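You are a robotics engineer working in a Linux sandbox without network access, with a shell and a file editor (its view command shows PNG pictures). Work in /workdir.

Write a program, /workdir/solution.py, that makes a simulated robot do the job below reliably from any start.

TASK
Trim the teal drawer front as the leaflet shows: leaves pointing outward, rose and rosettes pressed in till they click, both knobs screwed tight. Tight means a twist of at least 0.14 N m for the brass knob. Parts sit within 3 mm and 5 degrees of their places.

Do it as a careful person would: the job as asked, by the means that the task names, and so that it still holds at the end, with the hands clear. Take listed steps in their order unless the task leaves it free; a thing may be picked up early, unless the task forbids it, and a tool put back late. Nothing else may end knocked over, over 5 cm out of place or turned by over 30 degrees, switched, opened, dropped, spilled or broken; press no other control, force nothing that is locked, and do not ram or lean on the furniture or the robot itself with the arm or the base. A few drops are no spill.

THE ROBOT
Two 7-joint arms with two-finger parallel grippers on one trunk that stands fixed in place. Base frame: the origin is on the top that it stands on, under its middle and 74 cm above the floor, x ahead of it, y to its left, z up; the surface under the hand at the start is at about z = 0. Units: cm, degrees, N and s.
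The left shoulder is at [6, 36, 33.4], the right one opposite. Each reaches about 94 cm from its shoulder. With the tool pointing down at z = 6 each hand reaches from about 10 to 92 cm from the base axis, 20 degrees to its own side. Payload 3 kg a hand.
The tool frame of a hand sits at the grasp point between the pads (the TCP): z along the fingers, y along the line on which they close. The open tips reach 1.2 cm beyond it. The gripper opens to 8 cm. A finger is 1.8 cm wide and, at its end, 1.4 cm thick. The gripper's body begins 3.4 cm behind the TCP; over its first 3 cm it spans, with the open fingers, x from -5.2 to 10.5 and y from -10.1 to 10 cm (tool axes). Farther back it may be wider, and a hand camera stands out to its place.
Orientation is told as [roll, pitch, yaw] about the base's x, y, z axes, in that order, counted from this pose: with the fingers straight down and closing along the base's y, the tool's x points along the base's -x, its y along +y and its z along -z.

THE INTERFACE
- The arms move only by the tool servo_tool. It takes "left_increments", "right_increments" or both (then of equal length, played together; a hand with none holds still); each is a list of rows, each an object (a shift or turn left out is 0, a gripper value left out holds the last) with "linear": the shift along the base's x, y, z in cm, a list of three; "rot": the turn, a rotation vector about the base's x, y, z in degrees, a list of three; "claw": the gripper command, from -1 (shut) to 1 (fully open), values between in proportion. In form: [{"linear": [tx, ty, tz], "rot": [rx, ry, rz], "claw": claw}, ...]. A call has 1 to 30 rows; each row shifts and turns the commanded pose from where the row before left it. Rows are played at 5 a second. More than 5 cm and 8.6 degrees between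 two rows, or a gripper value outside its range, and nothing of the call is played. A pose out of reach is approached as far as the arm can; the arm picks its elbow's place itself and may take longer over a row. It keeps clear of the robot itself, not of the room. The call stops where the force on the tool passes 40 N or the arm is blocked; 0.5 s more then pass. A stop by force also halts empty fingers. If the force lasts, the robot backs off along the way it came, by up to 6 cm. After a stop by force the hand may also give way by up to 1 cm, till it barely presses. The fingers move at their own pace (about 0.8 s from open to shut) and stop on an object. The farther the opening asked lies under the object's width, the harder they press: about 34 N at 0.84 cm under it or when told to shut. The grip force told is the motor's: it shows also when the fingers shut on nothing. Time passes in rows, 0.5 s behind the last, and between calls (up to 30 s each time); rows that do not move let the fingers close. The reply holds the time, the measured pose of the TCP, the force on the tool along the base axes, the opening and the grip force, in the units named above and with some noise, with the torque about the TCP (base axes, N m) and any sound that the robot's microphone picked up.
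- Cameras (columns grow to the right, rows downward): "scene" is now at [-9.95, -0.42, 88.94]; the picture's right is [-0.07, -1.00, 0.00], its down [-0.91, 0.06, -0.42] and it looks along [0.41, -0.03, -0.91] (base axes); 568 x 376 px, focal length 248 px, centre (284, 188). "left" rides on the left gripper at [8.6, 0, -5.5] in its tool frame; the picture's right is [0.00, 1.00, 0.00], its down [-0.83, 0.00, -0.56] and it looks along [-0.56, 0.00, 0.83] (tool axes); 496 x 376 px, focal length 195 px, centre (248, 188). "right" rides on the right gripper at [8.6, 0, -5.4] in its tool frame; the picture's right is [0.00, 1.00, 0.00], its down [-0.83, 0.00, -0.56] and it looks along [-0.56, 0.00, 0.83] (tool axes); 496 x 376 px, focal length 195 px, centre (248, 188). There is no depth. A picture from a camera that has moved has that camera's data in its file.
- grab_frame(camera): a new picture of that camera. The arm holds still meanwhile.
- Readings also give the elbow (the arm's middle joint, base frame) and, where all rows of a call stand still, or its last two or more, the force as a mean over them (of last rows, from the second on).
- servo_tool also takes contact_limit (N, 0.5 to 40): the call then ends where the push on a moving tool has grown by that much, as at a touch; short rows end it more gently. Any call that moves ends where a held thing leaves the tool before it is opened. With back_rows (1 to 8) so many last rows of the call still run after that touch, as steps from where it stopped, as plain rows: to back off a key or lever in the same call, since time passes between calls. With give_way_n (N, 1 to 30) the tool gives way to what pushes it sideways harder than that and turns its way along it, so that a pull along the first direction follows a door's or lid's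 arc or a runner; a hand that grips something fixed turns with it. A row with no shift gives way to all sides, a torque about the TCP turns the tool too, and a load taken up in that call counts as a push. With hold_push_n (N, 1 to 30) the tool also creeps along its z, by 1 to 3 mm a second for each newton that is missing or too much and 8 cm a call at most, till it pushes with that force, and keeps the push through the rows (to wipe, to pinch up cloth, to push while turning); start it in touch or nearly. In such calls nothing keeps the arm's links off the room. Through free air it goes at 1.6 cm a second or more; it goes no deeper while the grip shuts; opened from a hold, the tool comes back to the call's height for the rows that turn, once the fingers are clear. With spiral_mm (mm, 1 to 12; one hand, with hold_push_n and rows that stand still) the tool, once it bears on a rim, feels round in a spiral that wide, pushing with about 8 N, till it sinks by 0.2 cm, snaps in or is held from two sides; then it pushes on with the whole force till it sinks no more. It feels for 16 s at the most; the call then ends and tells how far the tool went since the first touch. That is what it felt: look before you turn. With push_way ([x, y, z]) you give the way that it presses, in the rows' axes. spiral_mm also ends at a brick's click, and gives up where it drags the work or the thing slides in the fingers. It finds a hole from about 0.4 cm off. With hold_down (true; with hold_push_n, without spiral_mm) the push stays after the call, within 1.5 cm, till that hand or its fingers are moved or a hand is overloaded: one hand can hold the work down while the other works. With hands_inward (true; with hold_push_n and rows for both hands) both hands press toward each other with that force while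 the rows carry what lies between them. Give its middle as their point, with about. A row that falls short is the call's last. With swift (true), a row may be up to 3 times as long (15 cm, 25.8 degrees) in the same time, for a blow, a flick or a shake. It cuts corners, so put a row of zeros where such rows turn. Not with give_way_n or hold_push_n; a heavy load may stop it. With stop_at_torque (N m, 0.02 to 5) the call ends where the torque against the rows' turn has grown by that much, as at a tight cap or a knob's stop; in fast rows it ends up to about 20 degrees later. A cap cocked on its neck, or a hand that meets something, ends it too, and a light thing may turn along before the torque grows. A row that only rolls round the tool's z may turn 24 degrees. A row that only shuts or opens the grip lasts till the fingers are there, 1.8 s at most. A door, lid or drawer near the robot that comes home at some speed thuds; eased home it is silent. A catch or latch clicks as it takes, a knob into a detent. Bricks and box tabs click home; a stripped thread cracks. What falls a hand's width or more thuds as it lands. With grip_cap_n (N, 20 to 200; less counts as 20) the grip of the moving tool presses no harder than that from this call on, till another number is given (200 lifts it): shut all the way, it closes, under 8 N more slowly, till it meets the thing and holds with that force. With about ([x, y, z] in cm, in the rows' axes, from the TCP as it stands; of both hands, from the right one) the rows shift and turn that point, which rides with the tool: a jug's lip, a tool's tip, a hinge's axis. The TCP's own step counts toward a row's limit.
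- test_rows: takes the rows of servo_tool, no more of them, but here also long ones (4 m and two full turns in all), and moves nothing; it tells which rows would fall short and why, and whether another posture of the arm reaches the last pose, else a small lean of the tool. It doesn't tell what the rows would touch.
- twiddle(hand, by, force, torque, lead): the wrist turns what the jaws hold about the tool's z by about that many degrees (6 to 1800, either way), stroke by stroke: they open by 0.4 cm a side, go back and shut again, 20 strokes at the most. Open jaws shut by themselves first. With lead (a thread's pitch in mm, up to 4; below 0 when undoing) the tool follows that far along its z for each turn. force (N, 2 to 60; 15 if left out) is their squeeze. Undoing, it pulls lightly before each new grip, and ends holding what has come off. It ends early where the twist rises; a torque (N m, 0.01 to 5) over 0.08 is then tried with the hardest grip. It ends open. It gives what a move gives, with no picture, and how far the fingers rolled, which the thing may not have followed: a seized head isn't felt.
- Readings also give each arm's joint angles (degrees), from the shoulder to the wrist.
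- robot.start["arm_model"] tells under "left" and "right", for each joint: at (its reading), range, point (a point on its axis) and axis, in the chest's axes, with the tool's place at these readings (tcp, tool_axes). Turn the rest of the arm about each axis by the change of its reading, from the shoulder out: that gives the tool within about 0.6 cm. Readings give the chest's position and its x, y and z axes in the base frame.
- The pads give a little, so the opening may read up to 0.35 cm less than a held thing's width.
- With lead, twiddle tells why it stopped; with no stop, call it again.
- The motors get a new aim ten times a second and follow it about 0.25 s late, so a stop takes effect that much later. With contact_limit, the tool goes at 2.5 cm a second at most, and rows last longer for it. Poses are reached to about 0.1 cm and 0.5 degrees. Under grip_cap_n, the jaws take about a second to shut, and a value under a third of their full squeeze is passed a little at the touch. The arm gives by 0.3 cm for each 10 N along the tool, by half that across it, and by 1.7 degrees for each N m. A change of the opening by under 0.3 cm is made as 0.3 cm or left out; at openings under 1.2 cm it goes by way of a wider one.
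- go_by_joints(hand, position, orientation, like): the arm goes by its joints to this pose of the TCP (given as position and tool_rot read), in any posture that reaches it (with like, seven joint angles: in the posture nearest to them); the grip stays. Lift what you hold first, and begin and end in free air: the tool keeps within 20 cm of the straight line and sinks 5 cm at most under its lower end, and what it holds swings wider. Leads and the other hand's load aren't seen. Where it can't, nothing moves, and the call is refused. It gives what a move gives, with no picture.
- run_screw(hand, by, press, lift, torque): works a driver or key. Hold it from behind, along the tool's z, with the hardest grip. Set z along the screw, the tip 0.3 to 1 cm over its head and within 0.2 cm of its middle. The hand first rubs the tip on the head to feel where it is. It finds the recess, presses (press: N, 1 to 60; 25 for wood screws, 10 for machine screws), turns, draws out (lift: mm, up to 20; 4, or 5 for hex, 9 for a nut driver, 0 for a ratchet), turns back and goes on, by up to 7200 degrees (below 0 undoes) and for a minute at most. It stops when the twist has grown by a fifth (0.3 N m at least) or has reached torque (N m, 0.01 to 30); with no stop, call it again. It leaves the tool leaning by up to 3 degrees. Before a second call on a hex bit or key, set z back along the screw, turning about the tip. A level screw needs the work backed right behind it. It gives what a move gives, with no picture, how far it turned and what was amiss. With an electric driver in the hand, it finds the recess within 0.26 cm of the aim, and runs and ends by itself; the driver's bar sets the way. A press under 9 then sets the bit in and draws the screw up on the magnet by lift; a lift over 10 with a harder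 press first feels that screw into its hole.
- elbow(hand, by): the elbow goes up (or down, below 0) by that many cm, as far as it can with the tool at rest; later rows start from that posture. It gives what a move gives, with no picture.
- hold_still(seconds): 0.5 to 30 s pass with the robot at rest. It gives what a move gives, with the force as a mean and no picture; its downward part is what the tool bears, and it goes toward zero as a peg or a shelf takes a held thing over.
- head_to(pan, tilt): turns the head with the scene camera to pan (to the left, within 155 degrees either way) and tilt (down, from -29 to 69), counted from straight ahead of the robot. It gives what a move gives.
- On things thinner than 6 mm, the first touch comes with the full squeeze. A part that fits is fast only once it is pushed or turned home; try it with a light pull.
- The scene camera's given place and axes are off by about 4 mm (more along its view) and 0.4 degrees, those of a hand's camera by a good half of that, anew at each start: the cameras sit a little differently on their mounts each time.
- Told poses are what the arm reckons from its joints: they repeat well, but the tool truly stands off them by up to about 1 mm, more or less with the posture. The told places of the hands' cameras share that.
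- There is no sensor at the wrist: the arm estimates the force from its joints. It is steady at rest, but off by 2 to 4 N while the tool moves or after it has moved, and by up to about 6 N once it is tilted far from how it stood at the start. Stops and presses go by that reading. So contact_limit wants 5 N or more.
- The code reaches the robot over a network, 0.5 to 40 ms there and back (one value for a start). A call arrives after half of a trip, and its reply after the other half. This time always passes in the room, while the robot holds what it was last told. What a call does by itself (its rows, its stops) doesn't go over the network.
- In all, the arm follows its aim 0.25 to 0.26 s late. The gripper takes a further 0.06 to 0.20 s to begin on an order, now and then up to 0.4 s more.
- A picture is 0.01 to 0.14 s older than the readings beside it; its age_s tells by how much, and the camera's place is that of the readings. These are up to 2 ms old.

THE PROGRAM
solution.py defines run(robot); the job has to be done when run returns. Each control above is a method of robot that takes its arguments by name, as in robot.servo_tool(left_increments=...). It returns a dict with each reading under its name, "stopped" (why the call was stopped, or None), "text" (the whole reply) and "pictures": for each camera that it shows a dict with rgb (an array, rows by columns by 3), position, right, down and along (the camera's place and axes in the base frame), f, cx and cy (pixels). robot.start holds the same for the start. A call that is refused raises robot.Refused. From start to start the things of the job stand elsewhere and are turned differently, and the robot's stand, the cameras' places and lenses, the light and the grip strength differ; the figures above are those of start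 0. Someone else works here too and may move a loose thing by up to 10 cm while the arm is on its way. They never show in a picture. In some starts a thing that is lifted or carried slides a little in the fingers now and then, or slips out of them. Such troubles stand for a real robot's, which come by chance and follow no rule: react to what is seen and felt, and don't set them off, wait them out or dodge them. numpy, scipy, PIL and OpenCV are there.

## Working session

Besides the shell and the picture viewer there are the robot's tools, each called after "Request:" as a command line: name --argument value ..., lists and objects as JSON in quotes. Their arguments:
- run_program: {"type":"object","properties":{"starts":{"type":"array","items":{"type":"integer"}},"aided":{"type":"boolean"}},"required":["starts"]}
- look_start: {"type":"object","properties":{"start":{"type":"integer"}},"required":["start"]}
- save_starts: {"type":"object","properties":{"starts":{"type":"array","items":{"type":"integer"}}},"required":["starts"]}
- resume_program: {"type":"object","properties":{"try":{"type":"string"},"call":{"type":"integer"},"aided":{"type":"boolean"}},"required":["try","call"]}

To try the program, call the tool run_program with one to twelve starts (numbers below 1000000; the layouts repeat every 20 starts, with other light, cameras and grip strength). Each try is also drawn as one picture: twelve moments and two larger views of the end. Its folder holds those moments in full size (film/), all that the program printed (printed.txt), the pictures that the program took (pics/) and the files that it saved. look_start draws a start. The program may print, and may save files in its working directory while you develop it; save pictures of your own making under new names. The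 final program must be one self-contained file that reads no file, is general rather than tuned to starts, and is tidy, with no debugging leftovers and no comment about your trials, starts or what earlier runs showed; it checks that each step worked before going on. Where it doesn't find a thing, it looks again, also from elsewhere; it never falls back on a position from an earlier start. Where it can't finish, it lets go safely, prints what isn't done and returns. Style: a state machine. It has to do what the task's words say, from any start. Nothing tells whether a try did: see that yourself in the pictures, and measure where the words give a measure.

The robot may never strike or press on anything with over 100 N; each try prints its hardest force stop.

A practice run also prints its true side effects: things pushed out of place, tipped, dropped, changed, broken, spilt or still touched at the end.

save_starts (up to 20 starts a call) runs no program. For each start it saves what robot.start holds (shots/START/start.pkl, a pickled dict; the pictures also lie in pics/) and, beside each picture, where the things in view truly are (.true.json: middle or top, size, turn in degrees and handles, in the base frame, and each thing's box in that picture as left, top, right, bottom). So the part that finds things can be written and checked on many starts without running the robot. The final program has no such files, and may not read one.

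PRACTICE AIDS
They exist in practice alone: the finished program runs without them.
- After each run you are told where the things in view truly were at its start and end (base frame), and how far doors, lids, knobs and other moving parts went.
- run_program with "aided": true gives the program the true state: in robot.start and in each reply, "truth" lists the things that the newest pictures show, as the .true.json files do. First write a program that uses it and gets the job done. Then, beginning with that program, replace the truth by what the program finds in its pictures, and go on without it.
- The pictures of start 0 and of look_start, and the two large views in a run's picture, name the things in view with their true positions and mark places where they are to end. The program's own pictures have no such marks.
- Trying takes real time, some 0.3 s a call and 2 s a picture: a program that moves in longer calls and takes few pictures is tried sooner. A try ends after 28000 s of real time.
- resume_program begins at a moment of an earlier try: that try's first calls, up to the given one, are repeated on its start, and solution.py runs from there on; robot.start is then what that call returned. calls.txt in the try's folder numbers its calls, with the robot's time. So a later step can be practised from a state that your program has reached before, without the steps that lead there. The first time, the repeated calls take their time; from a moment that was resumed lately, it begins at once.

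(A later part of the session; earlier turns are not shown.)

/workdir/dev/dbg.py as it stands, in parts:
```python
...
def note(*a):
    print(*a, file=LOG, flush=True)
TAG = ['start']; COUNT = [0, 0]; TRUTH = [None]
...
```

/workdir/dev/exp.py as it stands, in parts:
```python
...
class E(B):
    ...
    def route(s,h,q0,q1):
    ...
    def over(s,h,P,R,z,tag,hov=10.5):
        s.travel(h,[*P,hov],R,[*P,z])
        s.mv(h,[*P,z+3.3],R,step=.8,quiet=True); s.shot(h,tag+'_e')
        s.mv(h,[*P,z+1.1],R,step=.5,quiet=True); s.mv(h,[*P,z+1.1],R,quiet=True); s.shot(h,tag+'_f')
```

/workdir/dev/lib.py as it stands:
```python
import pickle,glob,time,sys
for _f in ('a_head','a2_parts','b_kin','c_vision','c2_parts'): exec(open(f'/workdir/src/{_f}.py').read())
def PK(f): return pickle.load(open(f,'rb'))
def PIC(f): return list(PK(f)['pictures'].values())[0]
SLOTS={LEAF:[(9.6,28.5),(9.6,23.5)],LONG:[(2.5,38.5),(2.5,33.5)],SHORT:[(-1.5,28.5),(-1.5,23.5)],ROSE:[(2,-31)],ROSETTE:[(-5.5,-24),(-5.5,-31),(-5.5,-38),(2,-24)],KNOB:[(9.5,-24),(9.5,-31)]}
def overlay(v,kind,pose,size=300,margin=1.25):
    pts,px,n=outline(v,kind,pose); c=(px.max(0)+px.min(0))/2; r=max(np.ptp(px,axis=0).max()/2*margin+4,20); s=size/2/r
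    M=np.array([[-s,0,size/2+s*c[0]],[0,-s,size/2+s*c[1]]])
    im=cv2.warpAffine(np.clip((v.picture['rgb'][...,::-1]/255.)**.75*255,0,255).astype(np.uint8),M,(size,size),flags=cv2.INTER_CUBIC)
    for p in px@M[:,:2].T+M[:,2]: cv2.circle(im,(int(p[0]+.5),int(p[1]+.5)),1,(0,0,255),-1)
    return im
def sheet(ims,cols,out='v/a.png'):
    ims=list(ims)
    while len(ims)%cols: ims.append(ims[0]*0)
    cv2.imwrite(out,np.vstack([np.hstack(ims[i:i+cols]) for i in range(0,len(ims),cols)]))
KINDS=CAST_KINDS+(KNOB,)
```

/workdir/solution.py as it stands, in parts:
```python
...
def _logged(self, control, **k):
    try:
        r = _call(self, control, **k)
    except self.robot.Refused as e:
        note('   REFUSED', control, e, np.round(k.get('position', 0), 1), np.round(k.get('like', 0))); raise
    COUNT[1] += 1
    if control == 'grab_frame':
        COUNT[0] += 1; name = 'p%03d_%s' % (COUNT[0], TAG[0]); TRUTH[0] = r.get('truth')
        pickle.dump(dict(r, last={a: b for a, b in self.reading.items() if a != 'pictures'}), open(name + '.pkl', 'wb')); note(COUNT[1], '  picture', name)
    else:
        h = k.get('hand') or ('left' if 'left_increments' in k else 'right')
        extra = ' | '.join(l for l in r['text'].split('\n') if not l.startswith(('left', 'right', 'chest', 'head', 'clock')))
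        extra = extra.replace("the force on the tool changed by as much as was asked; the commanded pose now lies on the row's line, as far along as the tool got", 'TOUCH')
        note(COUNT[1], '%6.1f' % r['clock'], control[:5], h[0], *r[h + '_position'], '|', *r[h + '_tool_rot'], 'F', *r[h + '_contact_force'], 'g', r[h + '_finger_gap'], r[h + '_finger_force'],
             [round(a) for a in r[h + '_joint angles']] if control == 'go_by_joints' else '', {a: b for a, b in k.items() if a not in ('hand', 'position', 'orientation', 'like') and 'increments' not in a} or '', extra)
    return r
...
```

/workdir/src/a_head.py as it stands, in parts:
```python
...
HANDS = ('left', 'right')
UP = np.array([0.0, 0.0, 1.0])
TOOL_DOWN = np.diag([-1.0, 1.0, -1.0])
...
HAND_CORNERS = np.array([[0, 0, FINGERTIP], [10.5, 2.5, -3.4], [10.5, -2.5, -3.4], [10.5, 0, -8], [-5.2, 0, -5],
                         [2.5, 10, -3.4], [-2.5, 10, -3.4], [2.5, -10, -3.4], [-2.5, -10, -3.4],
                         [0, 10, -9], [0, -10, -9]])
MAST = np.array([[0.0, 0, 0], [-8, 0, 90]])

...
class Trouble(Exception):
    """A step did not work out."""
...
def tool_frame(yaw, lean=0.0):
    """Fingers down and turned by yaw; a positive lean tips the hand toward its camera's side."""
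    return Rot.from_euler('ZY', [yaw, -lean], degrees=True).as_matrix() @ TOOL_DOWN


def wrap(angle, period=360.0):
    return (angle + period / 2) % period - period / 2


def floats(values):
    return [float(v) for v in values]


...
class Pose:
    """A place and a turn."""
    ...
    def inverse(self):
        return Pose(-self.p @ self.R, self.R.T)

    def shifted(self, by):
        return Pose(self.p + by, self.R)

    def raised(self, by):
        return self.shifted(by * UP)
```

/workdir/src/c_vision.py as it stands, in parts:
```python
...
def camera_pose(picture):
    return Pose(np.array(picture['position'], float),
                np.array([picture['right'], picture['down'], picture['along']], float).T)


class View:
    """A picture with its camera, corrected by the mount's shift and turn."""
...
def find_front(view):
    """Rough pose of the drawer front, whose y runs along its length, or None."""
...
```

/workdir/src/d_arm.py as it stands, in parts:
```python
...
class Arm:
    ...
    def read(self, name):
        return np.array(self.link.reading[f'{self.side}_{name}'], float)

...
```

```bash
cd /workdir; cp -r src src_v1; cat > src/b_kin.py <<'EOF'
# ---------------------------------------------------------------- the arm's model

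def segment_distance(points, a, b):
    t = np.clip((points - a) @ (b - a) / max((b - a) @ (b - a), 1e-9), 0, 1)
    return np.linalg.norm(points - a - t[:, None] * (b - a), axis=1)


class Chain:
    """Kinematics of one arm, for choosing postures and joint paths."""

    JOINT_MARGINS = np.array([12, 10, 12, 4, 5, 4, 10.0])
    SEEDS = ((20, 0, 125, 0, 35), (15, -45, 155, -145, -20), (15, 45, 155, 145, -20), (20, 0, 130, 0, 105),
             (20, 0, 130, 80, 80), (20, 0, 130, -80, 80), (30, 0, 110, 145, 45), (30, 0, 110, -145, 45))

    def __init__(self, model, chest):
        self.at = np.array(model['at'], float)
        self.low, self.high = np.array(model['range'], float).T
        self.points = np.array(model['point']) + chest
        axes = np.array(model['axis'], float)
        self.axes = axes / np.linalg.norm(axes, axis=1)[:, None]
        self.cross = np.array([np.cross(np.eye(3), a) for a in self.axes])
        self.cross_squared = self.cross @ self.cross
        self.tool = Pose(np.array(model['tcp']) + chest, Rot.from_matrix(np.array(model['tool_axes']).T).as_matrix())
        self.shoulder = self.points[0]
        self.obstacles = [MAST]

    def forward(self, q):
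        """The tool's pose, and a point on each joint's axis with that axis."""
        angles = np.radians(q - self.at)[:, None, None]
        turns = np.eye(3) + np.sin(angles) * self.cross + (1 - np.cos(angles)) * self.cross_squared
        R, t = np.eye(3), np.zeros(3)
        points, axes = np.empty((7, 3)), np.empty((7, 3))
        for i in range(7):
            points[i], axes[i] = R @ self.points[i] + t, R @ self.axes[i]
            R = R @ turns[i]
            t = points[i] - R @ self.points[i]
        return Pose(t, R) @ self.tool, points, axes

    def jacobian(self, q):
        tool, joints, axes = self.forward(q)
        return tool, np.vstack([np.cross(axes, tool.p - joints).T, 20 * axes.T])

    def limbs(self, q):
        """Capsules (two ends and a radius) round column, shoulder, upper arm, elbow, forearm and wrist."""
        tool, joints, axes = self.forward(q)
        shoulder, upper, elbow, wrist = joints[[0, 2, 3, 4]]
        return [(shoulder * [1, 1, 0], shoulder, 7), (shoulder - 6.5 * axes[1], shoulder + 6.5 * axes[1], 6.5),
                (shoulder, upper, 6), (elbow - 6 * axes[3], elbow + 6 * axes[3], 6.5), (elbow, wrist, 7),
                (tool(-24 * UP), tool(-12 * UP), 5.5)]

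    def clearance(self, q):
        """Least gap from the hand and forearm to the arm's own root and to the obstacles."""
        tool, joints, axes = self.forward(q)
        elbow, wrist = joints[[3, 4]]
        forearm = (elbow - wrist) / np.linalg.norm(elbow - wrist)
        balls = np.vstack([tool(HAND_CORNERS), tool(np.outer([-8, -16, -24], UP)),
                           wrist - 8.5 * axes[5] + np.outer([0, 7, 14], forearm), wrist + 6 * axes[5], elbow])
        radii = np.r_[np.full(len(HAND_CORNERS), 1.0), np.full(3, 5.5), np.full(4, 4.5), 10]
        own = [(segment_distance(balls, a, b) - radius - radii)[:-1] for a, b, radius in self.limbs(q)[:3]]
        return min(gap.min() for gap in own + [segment_distance(balls, a, b) - r - radii for a, b, r in self.obstacles])

    def strain(self, q):
        """Cost of a posture: near its joints' ends, a singularity or an obstacle, or with the elbow swung out."""
        ends = (np.exp((self.low - q) / self.JOINT_MARGINS) + np.exp((q - self.high) / self.JOINT_MARGINS)).sum()
        swung = 1e-5 * q[2] ** 2 + (q[1] * np.sin(np.radians(q[2])) / 45) ** 2
        stiffness = np.linalg.svd(self.jacobian(q)[1], compute_uv=False)[-1]
        return 3 * ends + swung + (3 / (stiffness + 0.3)) ** 2 + np.exp(min(5, (1 - self.clearance(q)) / 1.5))

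    def solve(self, goal, seed, easing=0):
        """Joint angles near seed for a tool pose, eased along the self-motion; None if out of reach."""
        q = np.clip(seed, self.low + 1, self.high - 1)
        stride = 6.0
        for _ in range(40 + 3 * easing):
            tool, jacobian = self.jacobian(q)
            error = np.r_[goal.p - tool.p, 20 * np.radians(tool.turn_to(goal))]
            size = np.linalg.norm(error)
            damped = jacobian @ jacobian.T + (0.01 + 0.3 * size) * np.eye(6)
            step = np.degrees(jacobian.T @ np.linalg.solve(damped, error))
            step /= max(1, np.abs(step).max() / 15)
            if size < 0.3 and easing and stride > 1:
                easing -= 1
                free = np.linalg.svd(jacobian)[2][6] * stride
                best = min((0, 1, -1), key=lambda way: self.strain(q + step + way * free))
                step += best * free
                stride *= 1 if best else 0.5
            elif size < 0.01:
                return q
            q = np.clip(q + step, self.low + 0.5, self.high - 0.5)
        return None

    def follow(self, q, *goals):
        """The worst strain and the last posture of straight moves from posture q through the goals."""
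        worst = self.strain(q)
        for goal in goals:
            start = self.forward(q)[0]
            count = int(max(np.linalg.norm(goal.p - start.p) / 2.5, np.linalg.norm(start.turn_to(goal)) / 10)) + 1
            for step in range(1, count + 1):
                before, q = q, self.solve(start.toward(goal, step / count), q)
                if q is None or np.abs(q - before).max() > 25:
                    return np.inf, None
                worst = max(worst, self.strain(q))
        return worst, q

    def stations(self, hover, work):
        """(strain, posture) at hover, best first, for an arm that is to go straight on to work."""
        offset = work(-20 * UP) - self.shoulder
        bearing = np.degrees(np.arctan2(offset[1], offset[0])) * self.axes[0][2]
        seeds = [np.array([bearing - twist, lean, twist, *rest, 0.0]) for lean, twist, *rest in self.SEEDS]
        found = []
        for seed in sorted(seeds, key=lambda q: -self.forward(q)[0].R[:, 2] @ work.R[:, 2])[:3]:
            tool, _, axes = self.forward(seed)
            middle = (self.low[6] + self.high[6]) / 2
            seed[6] = middle + wrap(tool.turn_to(work) @ axes[6] - middle)
            q = self.solve(hover.toward(work, 0.5), seed, easing=25)
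            if q is not None and not (abs(q[4]) > 90 and q[1] < 0):
                strain, q = self.follow(q, work, hover)
                found += [(strain, q)] if q is not None else []
        return sorted(found, key=lambda station: station[0])


EOF
python3 - <<'EOF'
s=open('/workdir/src/a_head.py').read()
s=s.replace("MAST = np.array([[0.0, 0, 0], [-8, 0, 90]])","MAST = (np.zeros(3), np.array([-8.0, 0, 90]), 5)")
s=s.replace("""    def raised(self, by):
        return self.shifted(by * UP)
""","""    def raised(self, by):
        return self.shifted(by * UP)

    def turn_to(self, other):
        return Rot.from_matrix(other.R @ self.R.T).as_rotvec(degrees=True)

    def toward(self, other, share):
        turn = Rot.from_rotvec(share * self.turn_to(other), degrees=True)
        return Pose(self.p + share * (other.p - self.p), turn.as_matrix() @ self.R)
""")
open('/workdir/src/a_head.py','w').write(s)
EOF
cat > dev/k1.py <<'EOF'
exec(open('/workdir/dev/lib.py').read())
np.set_printoptions(precision=1,suppress=True,linewidth=160)
S=PK('/workdir/shots/0/start.pkl')
C={h:Chain(S['arm_model'][h],np.array(S['chest position'])) for h in HANDS}
print(C['left'].low,C['left'].high,C['right'].low,C['right'].high)
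PARK={}
for h,s in (('left',1),('right',-1)):
    p=Pose(np.array([34.,42*s,52]),TOOL_DOWN); t=time.time(); st=C[h].stations(p,p); print(h,st,time.time()-t); PARK[h]=st[0][1]
C['left'].obstacles=[MAST]+C['right'].limbs(PARK['right']);C['right'].obstacles=[MAST]+C['left'].limbs(PARK['left'])
print([ (a,b) for a,b,r in C['left'].limbs(PARK['left'])])
if __name__=='__main__':
  for fx in (26,31):
    for fy in (-7.5,7.5):
        print('front',fx,fy)
        for kind,slots in SLOTS.items():
            for sx,sy in slots:
                out=[]
                for h in HANDS:
                    best=(99,None)
                    for yaw in ((0,180) if not kind.round else range(0,360,45)):
                        w=Pose(np.array([fx+sx,fy+sy,4.1]),tool_frame(yaw)); st=C[h].stations(w.raised(5),w)
                        if st and st[0][0]<best[0]: best=(st[0][0],yaw,st[0][1])
                    out.append('%s %.1f %s'%(h[0],best[0],best[1:] if best[1] is not None else ''))
                print('  ',kind.name[:7],fx+sx,fy+sy,*out)
EOF
time python3 dev/k1.py | sed 's/array//g; s/  */ /g'
```

```text
[-164. -99. -164. 6. -164. -33. -209.] [164. 99. 164. 174. 164. 179. 119.] [-164. -99. -164. 6. -164. -33. -209.] [164. 99. 164. 174. 164. 179. 119.]
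left [(np.float64(0.06704349855351399), ([-12.1, -47.2, -0. , 131.9, -0. , 95.4, -12.1]))] 0.03842806816101074
right [(np.float64(0.06707868155384182), ([-12.1, -47.2, -0. , 131.9, -0. , 95.4, -12.1]))] 0.03815627098083496
[(([ 6., 36., 0.]), ([ 6. , 36. , 33.4])), (([ 7.3, 29.7, 33.4]), ([ 4.6, 42.4, 33.4])), (([ 6. , 36. , 33.4]), ([-16.7, 31.2, 54.8])), (([-10. , 26.5, 60.9]), ([-12.5, 38.2, 60.9])), (([-11.2, 32.3, 60.9]), ([25.4, 40.2, 72.7])), (([34., 42., 76.]), ([34., 42., 64.]))]
front 26 -7.5
 leaf 35.6 21.0 l 1.4 (180, ([ -4.1, 21.8, 38.3, 137.7, 150.7, -28. , 58.6])) r 0.1 (180, ([ 61.7, 35.1, 0.9, 106.1, -0.8, 38.9, -117. ]))
 leaf 35.6 16.0 l 0.9 (0, ([ 34. , 1.5, -0. , 163.6, -0. , 15. , 34. ])) r 0.1 (180, ([ 59.5, 29.3, 0.9, 116.6, -0.7, 34.2, -119.2]))
 long mo 28.5 31.0 l 1.7 (180, ([ 59.3, 10.4, -55.2, 156.7, -153.3, -19.2, -20.9])) r 0.3 (180, ([ 64.9, 45.3, 8. , 88. , -7.7, 47.3, -104.3]))
 long mo 28.5 26.0 l 1.3 (180, ([ 68.4, 12.5, -53.1, 154.2, -150.7, -20.7, -11.7])) r 0.1 (180, ([ 66.8, 37.6, 3.5, 101.6, -3.2, 40.9, -108. ]))
 short m 24.5 21.0 l 1.5 (180, ([ 84.9, 11.5, -54.6, 155.5, -151.7, -20. , 4. ])) r 0.1 (180, ([ 72. , 29.4, -0. , 116.4, 0. , 34.3, -108. ]))
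 short m 24.5 16.0 l 0.9 (0, ([ 6. , 15.8, 50. , 149.7, 148. , -23.2, -95.3])) r 0.1 (180, ([ 66.7, 23.6, 3.5, 126.7, -2.8, 29.8, -107.7]))
 rose 28 -38.5 l 2.0 (315, ([ 54.6, 65.8, 34.1, 58.4, -34.5, 64.6, 41.5])) r 1.9 (225, ([-54.5, 9.1, 56.3, 158.1, 155.3, -18.4, -20. ]))
 rosette 20.5 -31.5 l 2.5 (225, ([ 42.6, 53.5, 43.8, 90.5, -43.4, 54.2, -33.7])) r 99.0 
 rosette 20.5 -38.5 l 18.0 (225, ([ 43.2, 79.4, 69. , 64.5, -70.9, 76.2, -31.6])) r 99.0 
 rosette 20.5 -45.5 l 99.0 r 99.0 
 rosette 28 -31.5 l 0.8 (315, ([ 54.9, 48. , 21.2, 86.4, -20.7, 49.6, 38.2])) r 1.8 (225, ([-35.8, 9.5, 55.6, 157.6, 154.8, -18.7, -1.6]))
 knob 35.5 -31.5 l 0.2 (270, ([ 64.4, 50.6, 2.7, 77.8, -2.7, 51.7, -22.3])) r 1.0 (225, ([ 44.9, 18.4, -44.2, 144.6, -148.9, -25.3, -71.4]))
 knob 35.5 -38.5 l 5.8 (0, ([66.7, 70.9, 4. , 40.4, -4.1, 68.8, 69.5])) r 1.0 (180, ([ 31.5, 18.1, -44.4, 145. , -149.1, -25. , -39.9]))
front 26 7.5
 leaf 35.6 36.0 l 1.0 (180, ([-36.3, 18.1, 44.4, 145. , 149.1, -25. , 35.1])) r 0.5 (180, ([ 67.1, 60.7, 0.9, 58.9, -0.9, 60.3, -112. ]))
 leaf 35.6 31.0 l 1.0 (180, ([ 45.7, 18.6, -44.1, 144.3, -148.8, -25.4, -25.5])) r 0.2 (180, ([ 65.5, 49.7, 0.9, 79.4, -0.9, 51. , -113.4]))
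 long mo 28.5 46.0 l 1.3 (180, ([ 20.5, 12.5, -53.2, 154.2, -150.8, -20.7, -59.6])) r 99.0 
 long mo 28.5 41.0 l 1.7 (180, ([ 34.3, 10.4, -55.3, 156.7, -153.3, -19.2, -45.9])) r 26.3 (0, ([72. , 71.4, 4.1, 39.3, -4.2, 69.3, 74.8]))
 short m 24.5 36.0 l 99.0 r 1.8 (180, ([ 57.1, 55.6, 26.3, 74.4, -26.2, 56. , -91.9]))
 short m 24.5 31.0 l 99.0 r 0.7 (180, ([ 56.9, 45.4, 21. , 91. , -20.3, 47.4, -94. ]))
 rose 28 -23.5 l 0.2 (270, ([ 63.1, 34.2, 6.9, 107.9, -6.2, 38.2, -16.3])) r 1.2 (270, ([-14.4, 13.4, 52.8, 153.2, 149.5, -21.4, -23.6]))
 rosette 20.5 -16.5 l 0.3 (270, ([ 45.7, 25.8, 27.3, 127.4, -22.6, 31.3, 0.3])) r 1.3 (270, ([ 8.3, 12. , 53.8, 154.8, 151.1, -20.4, -1.2]))
 rosette 20.5 -23.5 l 0.5 (270, ([ 76.3, 31.1, -0. , 113.3, -0. , 35.6, -13.7])) r 99.0 
 rosette 20.5 -30.5 l 2.0 (225, ([ 45.9, 48.9, 37.8, 93.9, -36.9, 50.3, -36.5])) r 99.0 
 rosette 28 -16.5 l 0.1 (270, ([ 63.7, 25.7, 3.4, 123. , -2.9, 31.4, -20.8])) r 1.0 (0, ([ 4.3, 18. , 45.4, 145.6, 148.5, -24.9, -102.7]))
 knob 35.5 -16.5 l 0.1 (225, ([ 60.7, 29.8, -0. , 115.6, -0. , 34.6, -74.3])) r 0.7 (225, ([ -57. , 18.4, 78.4, 160.5, -50.4, 23.7, -156.2]))
 knob 35.5 -23.5 l 0.1 (270, ([ 62.8, 38.2, 0.9, 100.3, -0.8, 41.5, -25.9])) r 1.1 (225, ([ -80.3, 20.8, 87.9, 165.4, -57.8, 24.8, -162.4]))
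front 31 -7.5
 leaf 40.6 21.0 l 0.6 (0, ([ 23.4, 3.8, -0. , 160. , -0. , 16.2, 23.4])) r 0.1 (180, ([ 58.7, 38.6, -0. , 99.7, 0. , 41.8, -121.3]))
 leaf 40.6 16.0 l 0.5 (0, ([ 30. , 6.3, -0. , 156. , -0. , 17.6, 30. ])) r 0.1 (180, ([ 56.3, 32.7, -0. , 110.4, 0. , 36.9, -123.7]))
 long mo 33.5 31.0 l 0.9 (180, ([-29.5, 16.5, 48.3, 148.3, 148.1, -23.8, 47.3])) r 0.2 (180, ([ 67. , 48.1, 0.9, 82.3, -0.9, 49.7, -111.9]))
 long mo 33.5 26.0 l 1.0 (180, ([ 57.3, 17.8, -45.5, 145.8, -148.6, -24.8, -15.7])) r 0.1 (180, ([ 65.3, 40.3, 0.9, 96.5, -0.8, 43.2, -113.5]))
 short m 29.5 21.0 l 0.9 (0, ([ -7.4, 16.5, 48.4, 148.5, 148.2, -23.7, -110.5])) r 0.1 (180, ([ 65.9, 31.6, 1.7, 112.3, -1.5, 36.1, -111.4]))
 short m 29.5 16.0 l 1.1 (0, ([ 6.2, 19.3, 41.9, 142.5, 149.7, -26. , -105.9])) r 0.1 (180, ([ 63.9, 25.8, 1.7, 122.7, -1.4, 31.5, -113.4]))
 rose 33 -38.5 l 1.1 (315, ([66.2, 66.2, 7.8, 49.3, -7.9, 64.9, 27.7])) r 0.9 (180, ([ 36.1, 15.7, -50.1, 149.9, -148.1, -23.1, -42.8]))
 rosette 25.5 -31.5 l 1.2 (225, ([ 49.2, 49.5, 30.6, 88. , -30. , 50.8, -44.8])) r 99.0 
 rosette 25.5 -38.5 l 4.4 (270, ([ 55.5, 64. , 33.7, 61.9, -34. , 63.1, -1.1])) r 99.0 
 rosette 25.5 -45.5 l 99.0 r 2.1 (180, ([-74.5, 8.4, 56.4, 158.7, 156.8, -18. , 3.8]))
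 rosette 33 -31.5 l 0.3 (270, ([ 62.6, 48.9, 7.2, 81.2, -7. , 50.4, -18.1])) r 0.9 (225, ([ 50.5, 16. , -49.8, 149.5, -147.9, -23.3, -73.1]))
 knob 40.5 -31.5 l 0.3 (315, ([62.9, 55.2, -0. , 69.1, -0. , 55.7, 17.9])) r 0.9 (225, ([ -85.9, 20.6, 80.3, 161. , -54.4, 25.3, -179.6]))
 knob 40.5 -38.5 l 99.0 r 0.8 (180, ([ -97.7, 19. , 80.8, 161.6, -52.2, 23.9, -147.7]))
front 31 7.5
 leaf 40.6 36.0 l 1.2 (0, ([ 0. , 0.2, -0. , 165.5, -0. , 14.3, 0. ])) r 2.1 (0, ([64.3, 69.1, -0. , 43.6, 0. , 67.4, 64.3]))
 leaf 40.6 31.0 l 1.1 (0, ([ 8.2, 0.6, -0. , 164.9, -0. , 14.5, 8.2])) r 0.3 (180, ([ 62.7, 54.2, -0. , 70.9, 0. , 54.9, -117.3]))
 long mo 33.5 46.0 l 1.0 (180, ([-57.3, 17.8, 45.5, 145.8, 148.6, -24.8, 15.8])) r 99.0 
 long mo 33.5 41.0 l 0.9 (180, ([-50.1, 16.5, 48.3, 148.3, 148.1, -23.8, 26.7])) r 99.0 
 short m 29.5 36.0 l 1.6 (180, ([ 46.5, 11.1, -55.2, 156.1, -152.1, -19.7, -34.7])) r 0.4 (180, ([ 69.4, 55.1, 3.7, 69.5, -3.7, 55.6, -106.4]))
 short m 29.5 31.0 l 1.4 (180, ([ 57.5, 11.7, -54.2, 155.2, -151.4, -20.2, -23.2])) r 0.3 (180, ([ 66.3, 45.6, 5.3, 87. , -5.1, 47.6, -106.5]))
 rose 33 -23.5 l 0.1 (270, ([ 64. , 36.7, 1.7, 103.2, -1.6, 40.2, -23.4])) r 1.0 (0, ([ -11.5, 18.3, 44.3, 144.8, 149. , -25.2, -120.1]))
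 rosette 25.5 -16.5 l 0.2 (270, ([ 58.8, 25. , 10.4, 124.8, -8.5, 30.8, -14.5])) r 0.9 (135, ([ 85.8, 16.2, -49.6, 149.1, -147.7, -23.5, 52.3]))
 rosette 25.5 -23.5 l 0.2 (270, ([ 61.9, 33.4, 10.3, 109.9, -9.3, 37.5, -12.1])) r 1.6 (225, ([-13.9, 10.5, 55. , 156.6, 153.2, -19.3, 21.2]))
 rosette 25.5 -30.5 l 1.0 (225, ([ 50.4, 47. , 27.9, 91.1, -27.1, 48.7, -46.1])) r 4.7 (135, ([-31.8, 5.8, 53.7, 160.6, 163.5, -16.6, 82.6]))
 rosette 33 -16.5 l 0.1 (225, ([ 62.8, 28.3, -0. , 118.3, -0. , 33.4, -72.2])) r 1.4 (0, ([ 4.9, 21.9, 38.2, 137.6, 150.6, -28.1, -112.5]))
 knob 40.5 -16.5 l 0.1 (270, ([ 56.7, 33.2, -0. , 109.5, -0. , 37.3, -33.3])) r 0.5 (135, ([ 29.4, 5.9, -0. , 156.6, 0. , 17.4, -105.6]))
 knob 40.5 -23.5 l 0.1 (270, ([ 59.9, 41.8, -0. , 93.7, -0. , 44.5, -30.1])) r 0.7 (225, ([ -64.6, 17.4, 73.9, 158.6, -46.8, 23.3, -172.1]))
real	0m29.408s
user	0m29.368s
sys	0m0.060s
```

```bash
cd /workdir; python3 - <<'EOF'
s=open('src/b_kin.py').read()
a=s.index('    def follow('); b=s.index('    def stations(')
s=s[:a]+'''    def follow(self, q, *goals):
        """The postures of straight moves from posture q through the goals; none if the arm falls short."""
        path = [q]
        for goal in goals:
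            start = self.forward(path[-1])[0]
            count = int(max(np.linalg.norm(goal.p - start.p) / 2.5, np.linalg.norm(start.turn_to(goal)) / 10)) + 1
            for step in range(1, count + 1):
                path.append(self.solve(start.toward(goal, step / count), path[-1]))
                if path[-1] is None or np.abs(path[-1] - path[-2]).max() > 25:
                    return []
        return path

    def effort(self, path):
        return max(map(self.strain, path), default=np.inf)

'''+s[b:]
s=s.replace("""                strain, q = self.follow(q, work, hover)
                found += [(strain, q)] if q is not None else []
""","""                path = self.follow(q, work, hover)
                found += [(self.effort(path), path[-1])] if path else []
""")
open('src/b_kin.py','w').write(s)
EOF
cat > src/d_arm.py <<'EOF'
# ---------------------------------------------------------------- moving

class Link:
    """The robot, with its newest readings."""

    def __init__(self, robot):
        self.robot = robot
        self.reading = robot.start

    def call(self, control, **arguments):
        reply = getattr(self.robot, control)(**arguments)
        if 'left_position' in reply:
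            self.reading = reply
        return reply

    def picture(self, camera):
        return self.call('grab_frame', camera=camera)['pictures'][camera]


class Arm:
    """One arm with its gripper and hand camera."""

    LIFTS = ((0, 0), (0, -8), (-8, -8), (0, -16), (-8, -16), (-8, -28))

    def __init__(self, link, side):
        self.link, self.side = link, side
        self.sign = 1 if side == 'left' else -1
        start = link.robot.start
        self.chain = Chain(start['arm_model'][side], np.array(start['chest position']))
        self.tool_from_camera = camera_pose(start['pictures'][side]).inverse() @ self.pose
        self.rest = Pose(np.array([34.0, 42 * self.sign, 52]), TOOL_DOWN)
        self.rest_posture = self.chain.stations(self.rest, self.rest)[0][1]
        self.mount = np.zeros(6)
        self.load = np.empty((0, 3))

    def read(self, name):
        return np.array(self.link.reading[f'{self.side}_{name}'], float)

    @property
    def pose(self):
        turn = Rot.from_euler('xyz', self.read('tool_rot'), degrees=True)
        return Pose(self.read('position'), turn.as_matrix() @ TOOL_DOWN)

    @property
    def posture(self):
        return self.read('joint angles')

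    def near(self, goal, distance, angle):
        return np.linalg.norm(goal.p - self.pose.p) < distance and np.linalg.norm(self.pose.turn_to(goal)) < angle

    def look(self):
        return View(self.link.picture(self.side), self.mount)

    def order(self, control, may_stop=False, **arguments):
        """Makes a call that moves the arm, and returns its reply."""
        reply = self.link.call(control, **arguments)
        if len(self.load) and self.read('finger_gap') < 0.5:
            raise Trouble(f'the part slipped out of the {self.side} hand')
        if reply['stopped'] and not may_stop:
            raise Trouble(f"the {self.side} arm was stopped: {reply['stopped']}")
        return reply

    def servo(self, rows, **options):
        for first in range(0, len(rows), 30):
            reply = self.order('servo_tool', **{f'{self.side}_increments': rows[first:first + 30]}, **options)
            if reply['stopped']:
                break
        return reply

    def move(self, goal, stride=1.0, share=1.0, **options):
        """Straight toward goal, by stride cm a row."""
        shift, turn = share * (goal.p - self.pose.p), share * self.pose.turn_to(goal)
        count = int(max(np.linalg.norm(shift) / stride, np.linalg.norm(turn) / 6)) + 1
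        return self.servo([{'linear': floats(shift / count), 'rot': floats(turn / count)}] * count, **options)

    def settle(self, goal, stride=1.0):
        """Straight to goal through free air, and then corrected for what the arm leaves over."""
        self.move(goal, stride)
        for _ in range(2):
            if not self.near(goal, 0.07, 0.45):
                self.move(goal, share=0.5)
        if not self.near(goal, 0.4, 2):
            raise Trouble(f'the {self.side} arm falls short of {np.round(goal.p)}')

    def touch(self, goal, stride=0.1, force=6):
        """Slowly toward goal; tells whether something stopped the tool."""
        return bool(self.move(goal, stride, contact_limit=force, may_stop=True)['stopped'])

    def press(self, force, rows=3, **options):
        return self.servo([{}] * rows, hold_push_n=force, push_way=[0, 0, -1], may_stop=True, **options)['text']

    def jaws(self, opening):
        """Sets the gripper's opening, and returns the one that it reaches."""
        if opening:
            self.load = self.load[:0]
        self.servo([{'claw': float(np.clip(opening / 4 - 1, -1, 1))}], may_stop=True)
        return float(self.read('finger_gap'))

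    def hazard(self, way, front):
        """By how much a joint path dips among the things, or nears the robot itself or the leaflet."""
        path = np.vstack([np.linspace(a, b, int(np.abs(b - a).max() / 8) + 2) for a, b in zip(way, way[1:])])
        corners = np.array([self.chain.forward(q)[0](np.vstack([HAND_CORNERS, self.load])) for q in path]) - front.p
        margins = (corners[..., 2].min(1) - 4.2,
                   np.array([self.chain.clearance(q) for q in path]) - 2,
                   (24 + 0.3 * corners[..., 2] - corners[..., 0]).min(1))
        return sum(max(0, min(0, m[0], m[-1]) - 0.3 - m.min()) for m in margins)

    def routes(self, stations, front):
        """Joint paths to the given postures, straight or arched upward, the best first."""
        here, found = self.posture, []
        for strain, there in stations:
            for rank, (shoulder, elbow) in enumerate(self.LIFTS):
                lift, lead = np.array([0, shoulder, 0, elbow, 0, 0, 0]), 0.15 * (there - here)
                way = [here, here + lift + lead, there + lift - lead, there] if rank else [here, there]
                cost = strain + 5 * self.hazard(way, front) + np.abs(there - here).max() / 200 + 0.1 * rank
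                found.append((cost, way))
        return [way for _, way in sorted(found, key=lambda route: route[0])]

    def hop(self, there, goal=None):
        """By the joints to a posture, in halves where the tool would swing wide or the move is refused."""
        here = self.posture
        halfway, span = (here + there) / 2, np.abs(there - here).max()
        goal = goal or self.chain.forward(there)[0]
        if np.linalg.norm(self.chain.forward(halfway)[0].p - (self.pose.p + goal.p) / 2) < 8:
            angles = Rot.from_matrix(goal.R @ TOOL_DOWN).as_euler('xyz', degrees=True)
            try:
                self.order('go_by_joints', hand=self.side, position=floats(goal.p), orientation=floats(angles),
                           like=floats(there))
                return True
            except self.link.robot.Refused:
                if span < 8:
                    return False
        return self.hop(halfway) and np.abs(self.posture - halfway).max() < 0.45 * span and self.hop(there, goal)

    def travel(self, hover, work, front):
        """Through free air above the things to hover, in a posture that leads straight on to work.

        A load goes by the straight, low way where the arm can.
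        """
        stations = self.chain.stations(hover, work)
        if not stations:
            raise Trouble(f'the {self.side} arm does not reach {np.round(work.p)}')
        path = self.chain.follow(self.posture, hover) if len(self.load) else []
        if path and not self.hazard(path, front):
            if self.chain.effort(path + self.chain.follow(path[-1], work) ) < stations[0][0] + 3:
                self.move(hover, 2.5, may_stop=True)
                if self.near(hover, 0.5, 3) and self.chain.follow(self.posture, work):
                    return
        for choice in range(3):
            way = self.routes(stations, front)[choice]
            if all(self.hop(q) for q in way[1:-1]) and self.hop(way[-1], hover):
                return
        raise Trouble(f'the {self.side} arm finds no way to {np.round(hover.p)}')

    def park(self, front):
        if not self.near(self.rest, 3, 10):
            self.travel(self.rest, self.rest, front)


EOF
cat > dev/exp2.py <<'EOF'
def aim(z, y):
    z = np.array(z, float); z /= np.linalg.norm(z); y = np.array(y, float); y -= (y @ z) * z; y /= np.linalg.norm(y)
    return np.array([np.cross(y, z), y, z]).T
def run(robot):
    link = Link(robot); L, R = arms = [Arm(link, s) for s in HANDS]
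    front = find_front(View(robot.start['pictures']['scene']))
    for a, b in (arms, arms[::-1]): a.chain.obstacles = [MAST] + b.chain.limbs(b.rest_posture)
    for a in arms:
        a.move(a.pose.raised(8), 3); a.park(front)
    link.picture('scene')
    def go(a, pose, back=0):
        b = L if a is R else R
        a.chain.obstacles = [MAST] + b.chain.limbs(b.posture)
        a.travel(pose @ Pose(np.array([0, 0, -back]), np.eye(3)), pose, front)
    TAG[0] = 'top'
    L.chain.obstacles = [MAST] + R.chain.limbs(R.posture)
    for y in (-28, 0, 28):
        a = L if y <= 0 else R
        go(a, front @ Pose(np.array([12., y, 26]), tool_frame(0, -30))); a.look(); a.park(front) if y >= 0 else 0
    TAG[0] = 'hand'
    t = np.radians(34)
    go(L, Pose(np.array([42., 24, 16]), aim([0, -np.cos(t), np.sin(t)], [-1, 0, 0])))
    for yaw in (0, 90, 180, -90):
        go(R, Pose(np.array([42., -10, 14]), tool_frame(yaw))); L.look()
    for y in ([1, 0, 0], [0, 0, 1]):
        go(R, Pose(np.array([42., -5, 22]), aim([0, 1, 0], y))); L.look()
    TAG[0] = 'meet'
    R.jaws(3); L.jaws(5)
    go(L, Pose(np.array([42., -5, 22]), aim([0, -1, 0], [-1, 0, 0])), 10)
    L.look(); R.look()
    for d in (3, 1, 0, -1):
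        L.move(Pose(np.array([42., -5 + d, 22]), aim([0, -1, 0], [-1, 0, 0])), 0.4, contact_limit=8, may_stop=True)
    L.look(); R.look(); link.picture('scene')
    L.move(Pose(np.array([42., 10, 22]), aim([0, -1, 0], [-1, 0, 0])), 2)
    # crossed at right angles, as for a moulding on its side
    P = Pose(np.array([42., 0, 22]), Rot.from_euler('x', -45, degrees=True).as_matrix())
    R.jaws(1.4); L.jaws(3)
    go(L, P @ Pose(np.array([12., 0, 8]), aim([0, 0, -1], [0, -1, 0])))
    go(R, P @ Pose(np.array([-3.1, 0, 0.5]), aim([0, 1, 0], [0, 0, 1])))
    for x in (12, 9, 7, 5, 4, 3, 2, 1):
        r = L.move(P @ Pose(np.array([x, 0, 1.3]), aim([0, 0, -1], [0, -1, 0])), 0.4, contact_limit=8, may_stop=True)
        note('AT', P.inverse()(L.pose.p).round(2))
        if r['stopped']: break
    L.look(); R.look(); link.picture('scene')
EOF
cat > dev/mkx.sh <<'EOF'
cd /workdir; cat src/a_head.py src/a2_parts.py src/b_kin.py src/c_vision.py src/c2_parts.py src/d_arm.py src/e_job.py dev/dbg.py "$@" > solution.py
python3 -c "import ast;ast.parse(open('/workdir/solution.py').read())"
EOF
bash dev/mkx.sh dev/exp2.py; python3 -c "
exec(open('dev/lib.py').read());exec(open('dev/exp2.py').read())
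print(aim([0,0,-1],[0,-1,0]),aim([0,1,0],[0,0,1]),aim([0,-1,0],[-1,0,0]))"
```

```text
[[ 1.  0.  0.]
 [ 0. -1.  0.]
 [ 0.  0. -1.]] [[-1.  0.  0.]
 [ 0.  0.  1.]
 [ 0.  1.  0.]] [[ 0. -1.  0.]
 [ 0.  0. -1.]
 [ 1.  0.  0.]]
```

Request:
run_program --starts '[7]' --aided true

```text
start 7: the program crashed; ended at 6 s after 5 calls; force stops 0; side effects: none; picture: runs/015_start7/film.png
truly, at the start (base frame, cm): long beaded moulding middle [33.5, 36.0, 3.0], turned 0.0 degrees; long beaded moulding middle [33.5, 31.0, 3.0], turned 0.0 degrees; short beaded moulding middle [29.5, 26.0, 3.0], turned 0.0 degrees; short beaded moulding middle [29.5, 21.0, 3.0], turned 0.0 degrees; cast leaf middle [40.3, 26.0, 2.9], turned 0.0 degrees; cast leaf middle [40.3, 21.0, 2.9], turned 0.0 degrees; small cast rosette middle [25.5, -26.5, 3.3], turned -90.0 degrees; small cast rosette middle [25.5, -33.5, 3.3], turned -90.0 degrees; small cast rosette middle [25.5, -40.5, 3.3], turned -90.0 degrees; small cast rosette middle [33.0, -26.5, 3.3], turned -90.0 degrees; large cast rose middle [33.0, -33.5, 3.6], turned -90.0 degrees; brass knob middle [40.5, -26.5, 3.9], turned -90.0 degrees; brass knob middle [40.5, -33.5, 3.9], turned -90.0 degrees; drawer front leaflet middle [66.0, -2.5, 13.3], turned -90.0 degrees; trim carrying board middle [37.5, -2.5, 1.4], turned -90.0 degrees; drawer front middle [31.0, -2.5, 2.4], turned -90.0 degrees
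truly, at the end (base frame, cm): long beaded moulding middle [33.5, 36.0, 3.0], turned 0.0 degrees; long beaded moulding middle [33.5, 31.0, 3.0], turned 0.0 degrees; short beaded moulding middle [29.5, 26.0, 3.0], turned 0.0 degrees; short beaded moulding middle [29.5, 21.0, 3.0], turned 0.0 degrees; cast leaf middle [40.3, 26.0, 2.9], turned 0.0 degrees; cast leaf middle [40.3, 21.0, 2.9], turned 0.0 degrees; small cast rosette middle [25.5, -26.5, 3.3], turned -90.0 degrees; small cast rosette middle [25.5, -33.5, 3.3], turned -90.0 degrees; small cast rosette middle [25.5, -40.5, 3.3], turned -90.0 degrees; small cast rosette middle [33.0, -26.5, 3.3], turned -90.0 degrees; large cast rose middle [33.0, -33.5, 3.6], turned -90.0 degrees; brass knob middle [40.5, -26.5, 3.9], turned -90.0 degrees; brass knob middle [40.5, -33.5, 3.9], turned -90.0 degrees
Traceback (most recent call last):
  File "solution.py", line 1004, in run
    go(a, front @ Pose(np.array([12., y, 26]), tool_frame(0, -30))); a.look(); a.park(front) if y >= 0 else 0
    ~~^^^^^^^^^^^^^^^^^^^^^^^^^^^^^^^^^^^^^^^^^^^^^^^^^^^^^^^^^^^^^
  File "solution.py", line 999, in go
    a.travel(pose @ Pose(np.array([0, 0, -back]), np.eye(3)), pose, front)
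    ~~~~~~~~^^^^^^^^^^^^^^^^^^^^^^^^^^^^^^^^^^^^^^^^^^^^^^^^^^^^^^^^^^^^^^
  File "solution.py", line 673, in travel
    raise Trouble(f'the {self.side} arm does not reach {np.round(work.p)}')
<run_path>.Trouble: the left arm does not reach [ 43. -30.  29.]
```

```bash
cd /workdir; sed -i 's/a = L if y <= 0 else R/a = L if y >= 0 else R/; s/a.look(); a.park(front) if y >= 0 else 0/a.look(); a.park(front)/' dev/exp2.py; cat > dev/dry.py <<'EOF'
"""Dry run of solution.py on a fake robot that only moves (no physics, no pictures)."""
import pickle,sys,os,numpy as np
os.makedirs('/tmp/dry',exist_ok=True); os.chdir('/tmp/dry')
G={'__name__':'x'}; exec(open('/workdir/solution.py').read(),G); globals().update({k:v for k,v in G.items() if k not in ('__name__',)})
class Fake:
    class Refused(Exception): pass
    def __init__(s,n):
        s.start=pickle.load(open(f'/workdir/shots/{n}/start.pkl','rb')); s.r=dict(s.start,stopped=None,text='')
        s.C={h:Chain(s.start['arm_model'][h],np.array(s.start['chest position'])) for h in HANDS}
    def put(s,h,q):
        p=s.C[h].forward(q)[0]; s.r=dict(s.r); s.r[h+'_joint angles']=list(q); s.r[h+'_position']=list(p.p.round(2)); s.r[h+'_tool_rot']=list(Rot.from_matrix(p.R@TOOL_DOWN).as_euler('xyz',degrees=True).round(1)); return s.r
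    def go_by_joints(s,hand,position,orientation,like): return s.put(hand,np.array(like))
    def servo_tool(s,**k):
        h='left' if 'left_increments' in k else 'right'; q=np.array(s.r[h+'_joint angles'],float)
        for row in k[h+'_increments']:
            p=s.C[h].forward(q)[0]; g=Pose(p.p+row.get('linear',0),Rot.from_rotvec(row.get('rot',[0,0,0]),degrees=True).as_matrix()@p.R)
            q2=s.C[h].solve(g,q); q=q if q2 is None else q2
        return s.put(h,q)
    def grab_frame(s,camera): return dict(pictures=s.start['pictures'])
G['run'](Fake(sys.argv[1]))
EOF
bash dev/mkx.sh dev/exp2.py; python3 dev/dry.py 7 2>&1 | tail -5; grep -c . /tmp/dry/log.txt
```

```text
    ~~~~~~~~^^^^^^^^^^^^^^^^^^^
  File "<string>", line 1009, in run
  File "<string>", line 999, in go
  File "<string>", line 673, in travel
x.Trouble: the right arm does not reach [ 42. -10.  14.]
24
```

```bash
cd /workdir; sed -i 's/for yaw in (0, 90, 180, -90):/for yaw in (0, 90, 180):/' dev/exp2.py; bash dev/mkx.sh dev/exp2.py; python3 dev/dry.py 7 2>&1 | tail -3; tail -32 /tmp/dry/log.txt | cut -c1-170
```

```text
<string>:682: UserWarning: Gimbal lock detected. Setting third angle to zero since it is not possible to uniquely determine all angles.
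<string>:542: UserWarning: Gimbal lock detected. Setting third angle to zero since it is not possible to uniquely determine all angles.
<string>:999: UserWarning: Gimbal lock detected. Setting third angle to zero since it is not possible to uniquely determine all angles.
35    0.0 servo l 41.95 -2.01 22.01 | 121.8 90.0 -148.2 F 0.0 0.0 0.0 g 8.0 0.1  {'contact_limit': 8} 
36    0.0 servo l 41.99 -4.01 22.0 | 122.1 89.9 -147.9 F 0.0 0.0 0.0 g 8.0 0.1  {'contact_limit': 8} 
37    0.0 servo l 42.0 -5.0 22.0 | -58.0 90.0 32.0 F 0.0 0.0 0.0 g 8.0 0.1  {'contact_limit': 8} 
38    0.0 servo l 41.99 -6.0 22.0 | -57.8 90.0 32.2 F 0.0 0.0 0.0 g 8.0 0.1  {'contact_limit': 8} 
39   picture p012_meet
40   picture p013_meet
41   picture p014_meet
42    0.0 servo l 42.0 10.0 22.0 | -57.3 90.0 32.7 F 0.0 0.0 0.0 g 8.0 0.1   
43    0.0 servo r 42.0 -5.0 22.0 | 90.0 -0.0 -0.0 F 0.0 0.0 0.0 g 8.0 0.1   
44    0.0 servo l 42.0 10.0 22.0 | -57.3 90.0 32.7 F 0.0 0.0 0.0 g 8.0 0.1   
45    0.0 go_by l 40.14 8.75 14.07 | -60.2 -18.2 -35.6 F 0.0 0.0 0.0 g 8.0 0.1 [-23, 18, 42, 143, 64, 58, -80]  
46    0.0 go_by l 54.0 5.66 27.66 | 45.0 0.0 -180.0 F 0.0 0.0 0.0 g 8.0 0.1 [-59, 27, 87, 134, 29, 28, -181]  
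47    0.0 go_by r 38.9 0.35 22.35 | 45.0 -0.0 0.0 F 0.0 0.0 0.0 g 8.0 0.1 [18, -5, 27, 147, 87, 33, -31]  
48    0.0 servo l 53.95 0.91 22.84 | 44.9 -0.0 180.0 F 0.0 0.0 0.0 g 8.0 0.1  {'contact_limit': 8} 
AT [11.95  0.05  1.24]
49    0.0 servo l 51.0 0.94 22.9 | 45.0 -0.0 180.0 F 0.0 0.0 0.0 g 8.0 0.1  {'contact_limit': 8} 
AT [9.   0.03 1.3 ]
50    0.0 servo l 49.0 0.93 22.92 | 45.0 -0.0 180.0 F 0.0 0.0 0.0 g 8.0 0.1  {'contact_limit': 8} 
AT [7.   0.01 1.31]
51    0.0 servo l 47.0 0.93 22.91 | 44.9 0.0 180.0 F 0.0 0.0 0.0 g 8.0 0.1  {'contact_limit': 8} 
AT [5.   0.01 1.3 ]
52    0.0 servo l 46.0 0.92 22.92 | 45.0 0.0 180.0 F 0.0 0.0 0.0 g 8.0 0.1  {'contact_limit': 8} 
AT [ 4.  -0.   1.3]
53    0.0 servo l 45.01 0.93 22.92 | 45.0 0.0 180.0 F 0.0 0.0 0.0 g 8.0 0.1  {'contact_limit': 8} 
AT [3.01 0.01 1.31]
54    0.0 servo l 44.0 0.92 22.92 | 45.0 0.0 180.0 F 0.0 0.0 0.0 g 8.0 0.1  {'contact_limit': 8} 
AT [ 2.  -0.   1.3]
55    0.0 servo l 43.0 0.93 22.91 | 45.0 0.0 180.0 F 0.0 0.0 0.0 g 8.0 0.1  {'contact_limit': 8} 
AT [1.   0.01 1.3 ]
56   picture p015_meet
57   picture p016_meet
58   picture p017_meet
```

Request:
run_program --starts '[7]' --aided true

```text
start 7: the program crashed; ended at 28 s after 23 calls; force stops 0; side effects: none; picture: runs/016_start7/film.png
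truly, at the start (base frame, cm): long beaded moulding middle [33.5, 36.0, 3.0], turned 0.0 degrees; long beaded moulding middle [33.5, 31.0, 3.0], turned 0.0 degrees; short beaded moulding middle [29.5, 26.0, 3.0], turned 0.0 degrees; short beaded moulding middle [29.5, 21.0, 3.0], turned 0.0 degrees; cast leaf middle [40.3, 26.0, 2.9], turned 0.0 degrees; cast leaf middle [40.3, 21.0, 2.9], turned 0.0 degrees; small cast rosette middle [25.5, -26.5, 3.3], turned -90.0 degrees; small cast rosette middle [25.5, -33.5, 3.3], turned -90.0 degrees; small cast rosette middle [25.5, -40.5, 3.3], turned -90.0 degrees; small cast rosette middle [33.0, -26.5, 3.3], turned -90.0 degrees; large cast rose middle [33.0, -33.5, 3.6], turned -90.0 degrees; brass knob middle [40.5, -26.5, 3.9], turned -90.0 degrees; brass knob middle [40.5, -33.5, 3.9], turned -90.0 degrees; drawer front leaflet middle [66.0, -2.5, 13.3], turned -90.0 degrees; trim carrying board middle [37.5, -2.5, 1.4], turned -90.0 degrees; drawer front middle [31.0, -2.5, 2.4], turned -90.0 degrees
truly, at the end (base frame, cm): long beaded moulding middle [33.5, 36.0, 3.0], turned 0.0 degrees; long beaded moulding middle [33.5, 31.0, 3.0], turned 0.0 degrees; short beaded moulding middle [29.5, 26.0, 3.0], turned 0.0 degrees; short beaded moulding middle [29.5, 21.0, 3.0], turned 0.0 degrees; cast leaf middle [40.3, 26.0, 2.9], turned 0.0 degrees; cast leaf middle [40.3, 21.0, 2.9], turned 0.0 degrees; small cast rosette middle [25.5, -26.5, 3.3], turned -90.0 degrees; small cast rosette middle [25.5, -33.5, 3.3], turned -90.0 degrees; small cast rosette middle [25.5, -40.5, 3.3], turned -90.0 degrees; small cast rosette middle [33.0, -26.5, 3.3], turned -90.0 degrees; large cast rose middle [33.0, -33.5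, 3.6], turned -90.0 degrees; brass knob middle [40.5, -26.5, 3.9], turned -90.0 degrees; brass knob middle [40.5, -33.5, 3.9], turned -90.0 degrees; trim carrying board middle [37.5, -2.5, 1.4], turned -90.0 degrees; drawer front middle [31.0, -2.5, 2.4], turned -90.0 degrees; drawer front leaflet middle [66.0, -2.5, 13.3], turned -90.0 degrees
Traceback (most recent call last):
  File "solution.py", line 1007, in run
    go(L, Pose(np.array([42., 24, 16]), aim([0, -np.cos(t), np.sin(t)], [-1, 0, 0])))
    ~~^^^^^^^^^^^^^^^^^^^^^^^^^^^^^^^^^^^^^^^^^^^^^^^^^^^^^^^^^^^^^^^^^^^^^^^^^^^^^^^
  File "solution.py", line 999, in go
    a.travel(pose @ Pose(np.array([0, 0, -back]), np.eye(3)), pose, front)
    ~~~~~~~~^^^^^^^^^^^^^^^^^^^^^^^^^^^^^^^^^^^^^^^^^^^^^^^^^^^^^^^^^^^^^^
  File "solution.py", line 682, in travel
    if all(self.hop(q) for q in way[1:-1]) and self.hop(way[-1], hover):
                                               ~~~~~~~~^^^^^^^^^^^^^^^^
  File "solution.py", line 664, in hop
    return self.hop(halfway) and np.abs(self.posture - halfway).max() < 0.45 * span and self.hop(there, goal)
                                                                                        ~~~~~~~~^^^^^^^^^^^^^
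  File "solution.py", line 664, in hop
    return self.hop(halfway) and np.abs(self.posture - halfway).max() < 0.45 * span and self.hop(there, goal)
                                                                                        ~~~~~~~~^^^^^^^^^^^^^
  File "solution.py", line 664, in hop
    return self.hop(halfway) and np.abs(self.posture - halfway).max() < 0.45 * span and self.hop(there, goal)
                                                                                        ~~~~~~~~^^^^^^^^^^^^^
  File "solution.py", line 658, in hop
    self.order('go_by_joints', hand=self.side, position=floats(goal.p), orientation=floats(angles),
    ~~~~~~~~~~^^^^^^^^^^^^^^^^^^^^^^^^^^^^^^^^^^^^^^^^^^^^^^^^^^^^^^^^^^^^^^^^^^^^^^^^^^^^^^^^^^^^^
  File "solution.py", line 591, in order
    raise Trouble(f"the {self.side} arm was stopped: {reply['stopped']}")
<run_path>.Trouble: the left arm was stopped: stopped (left hand): the arm was blocked (hand on something outside); the commanded pose is now the measured one
```

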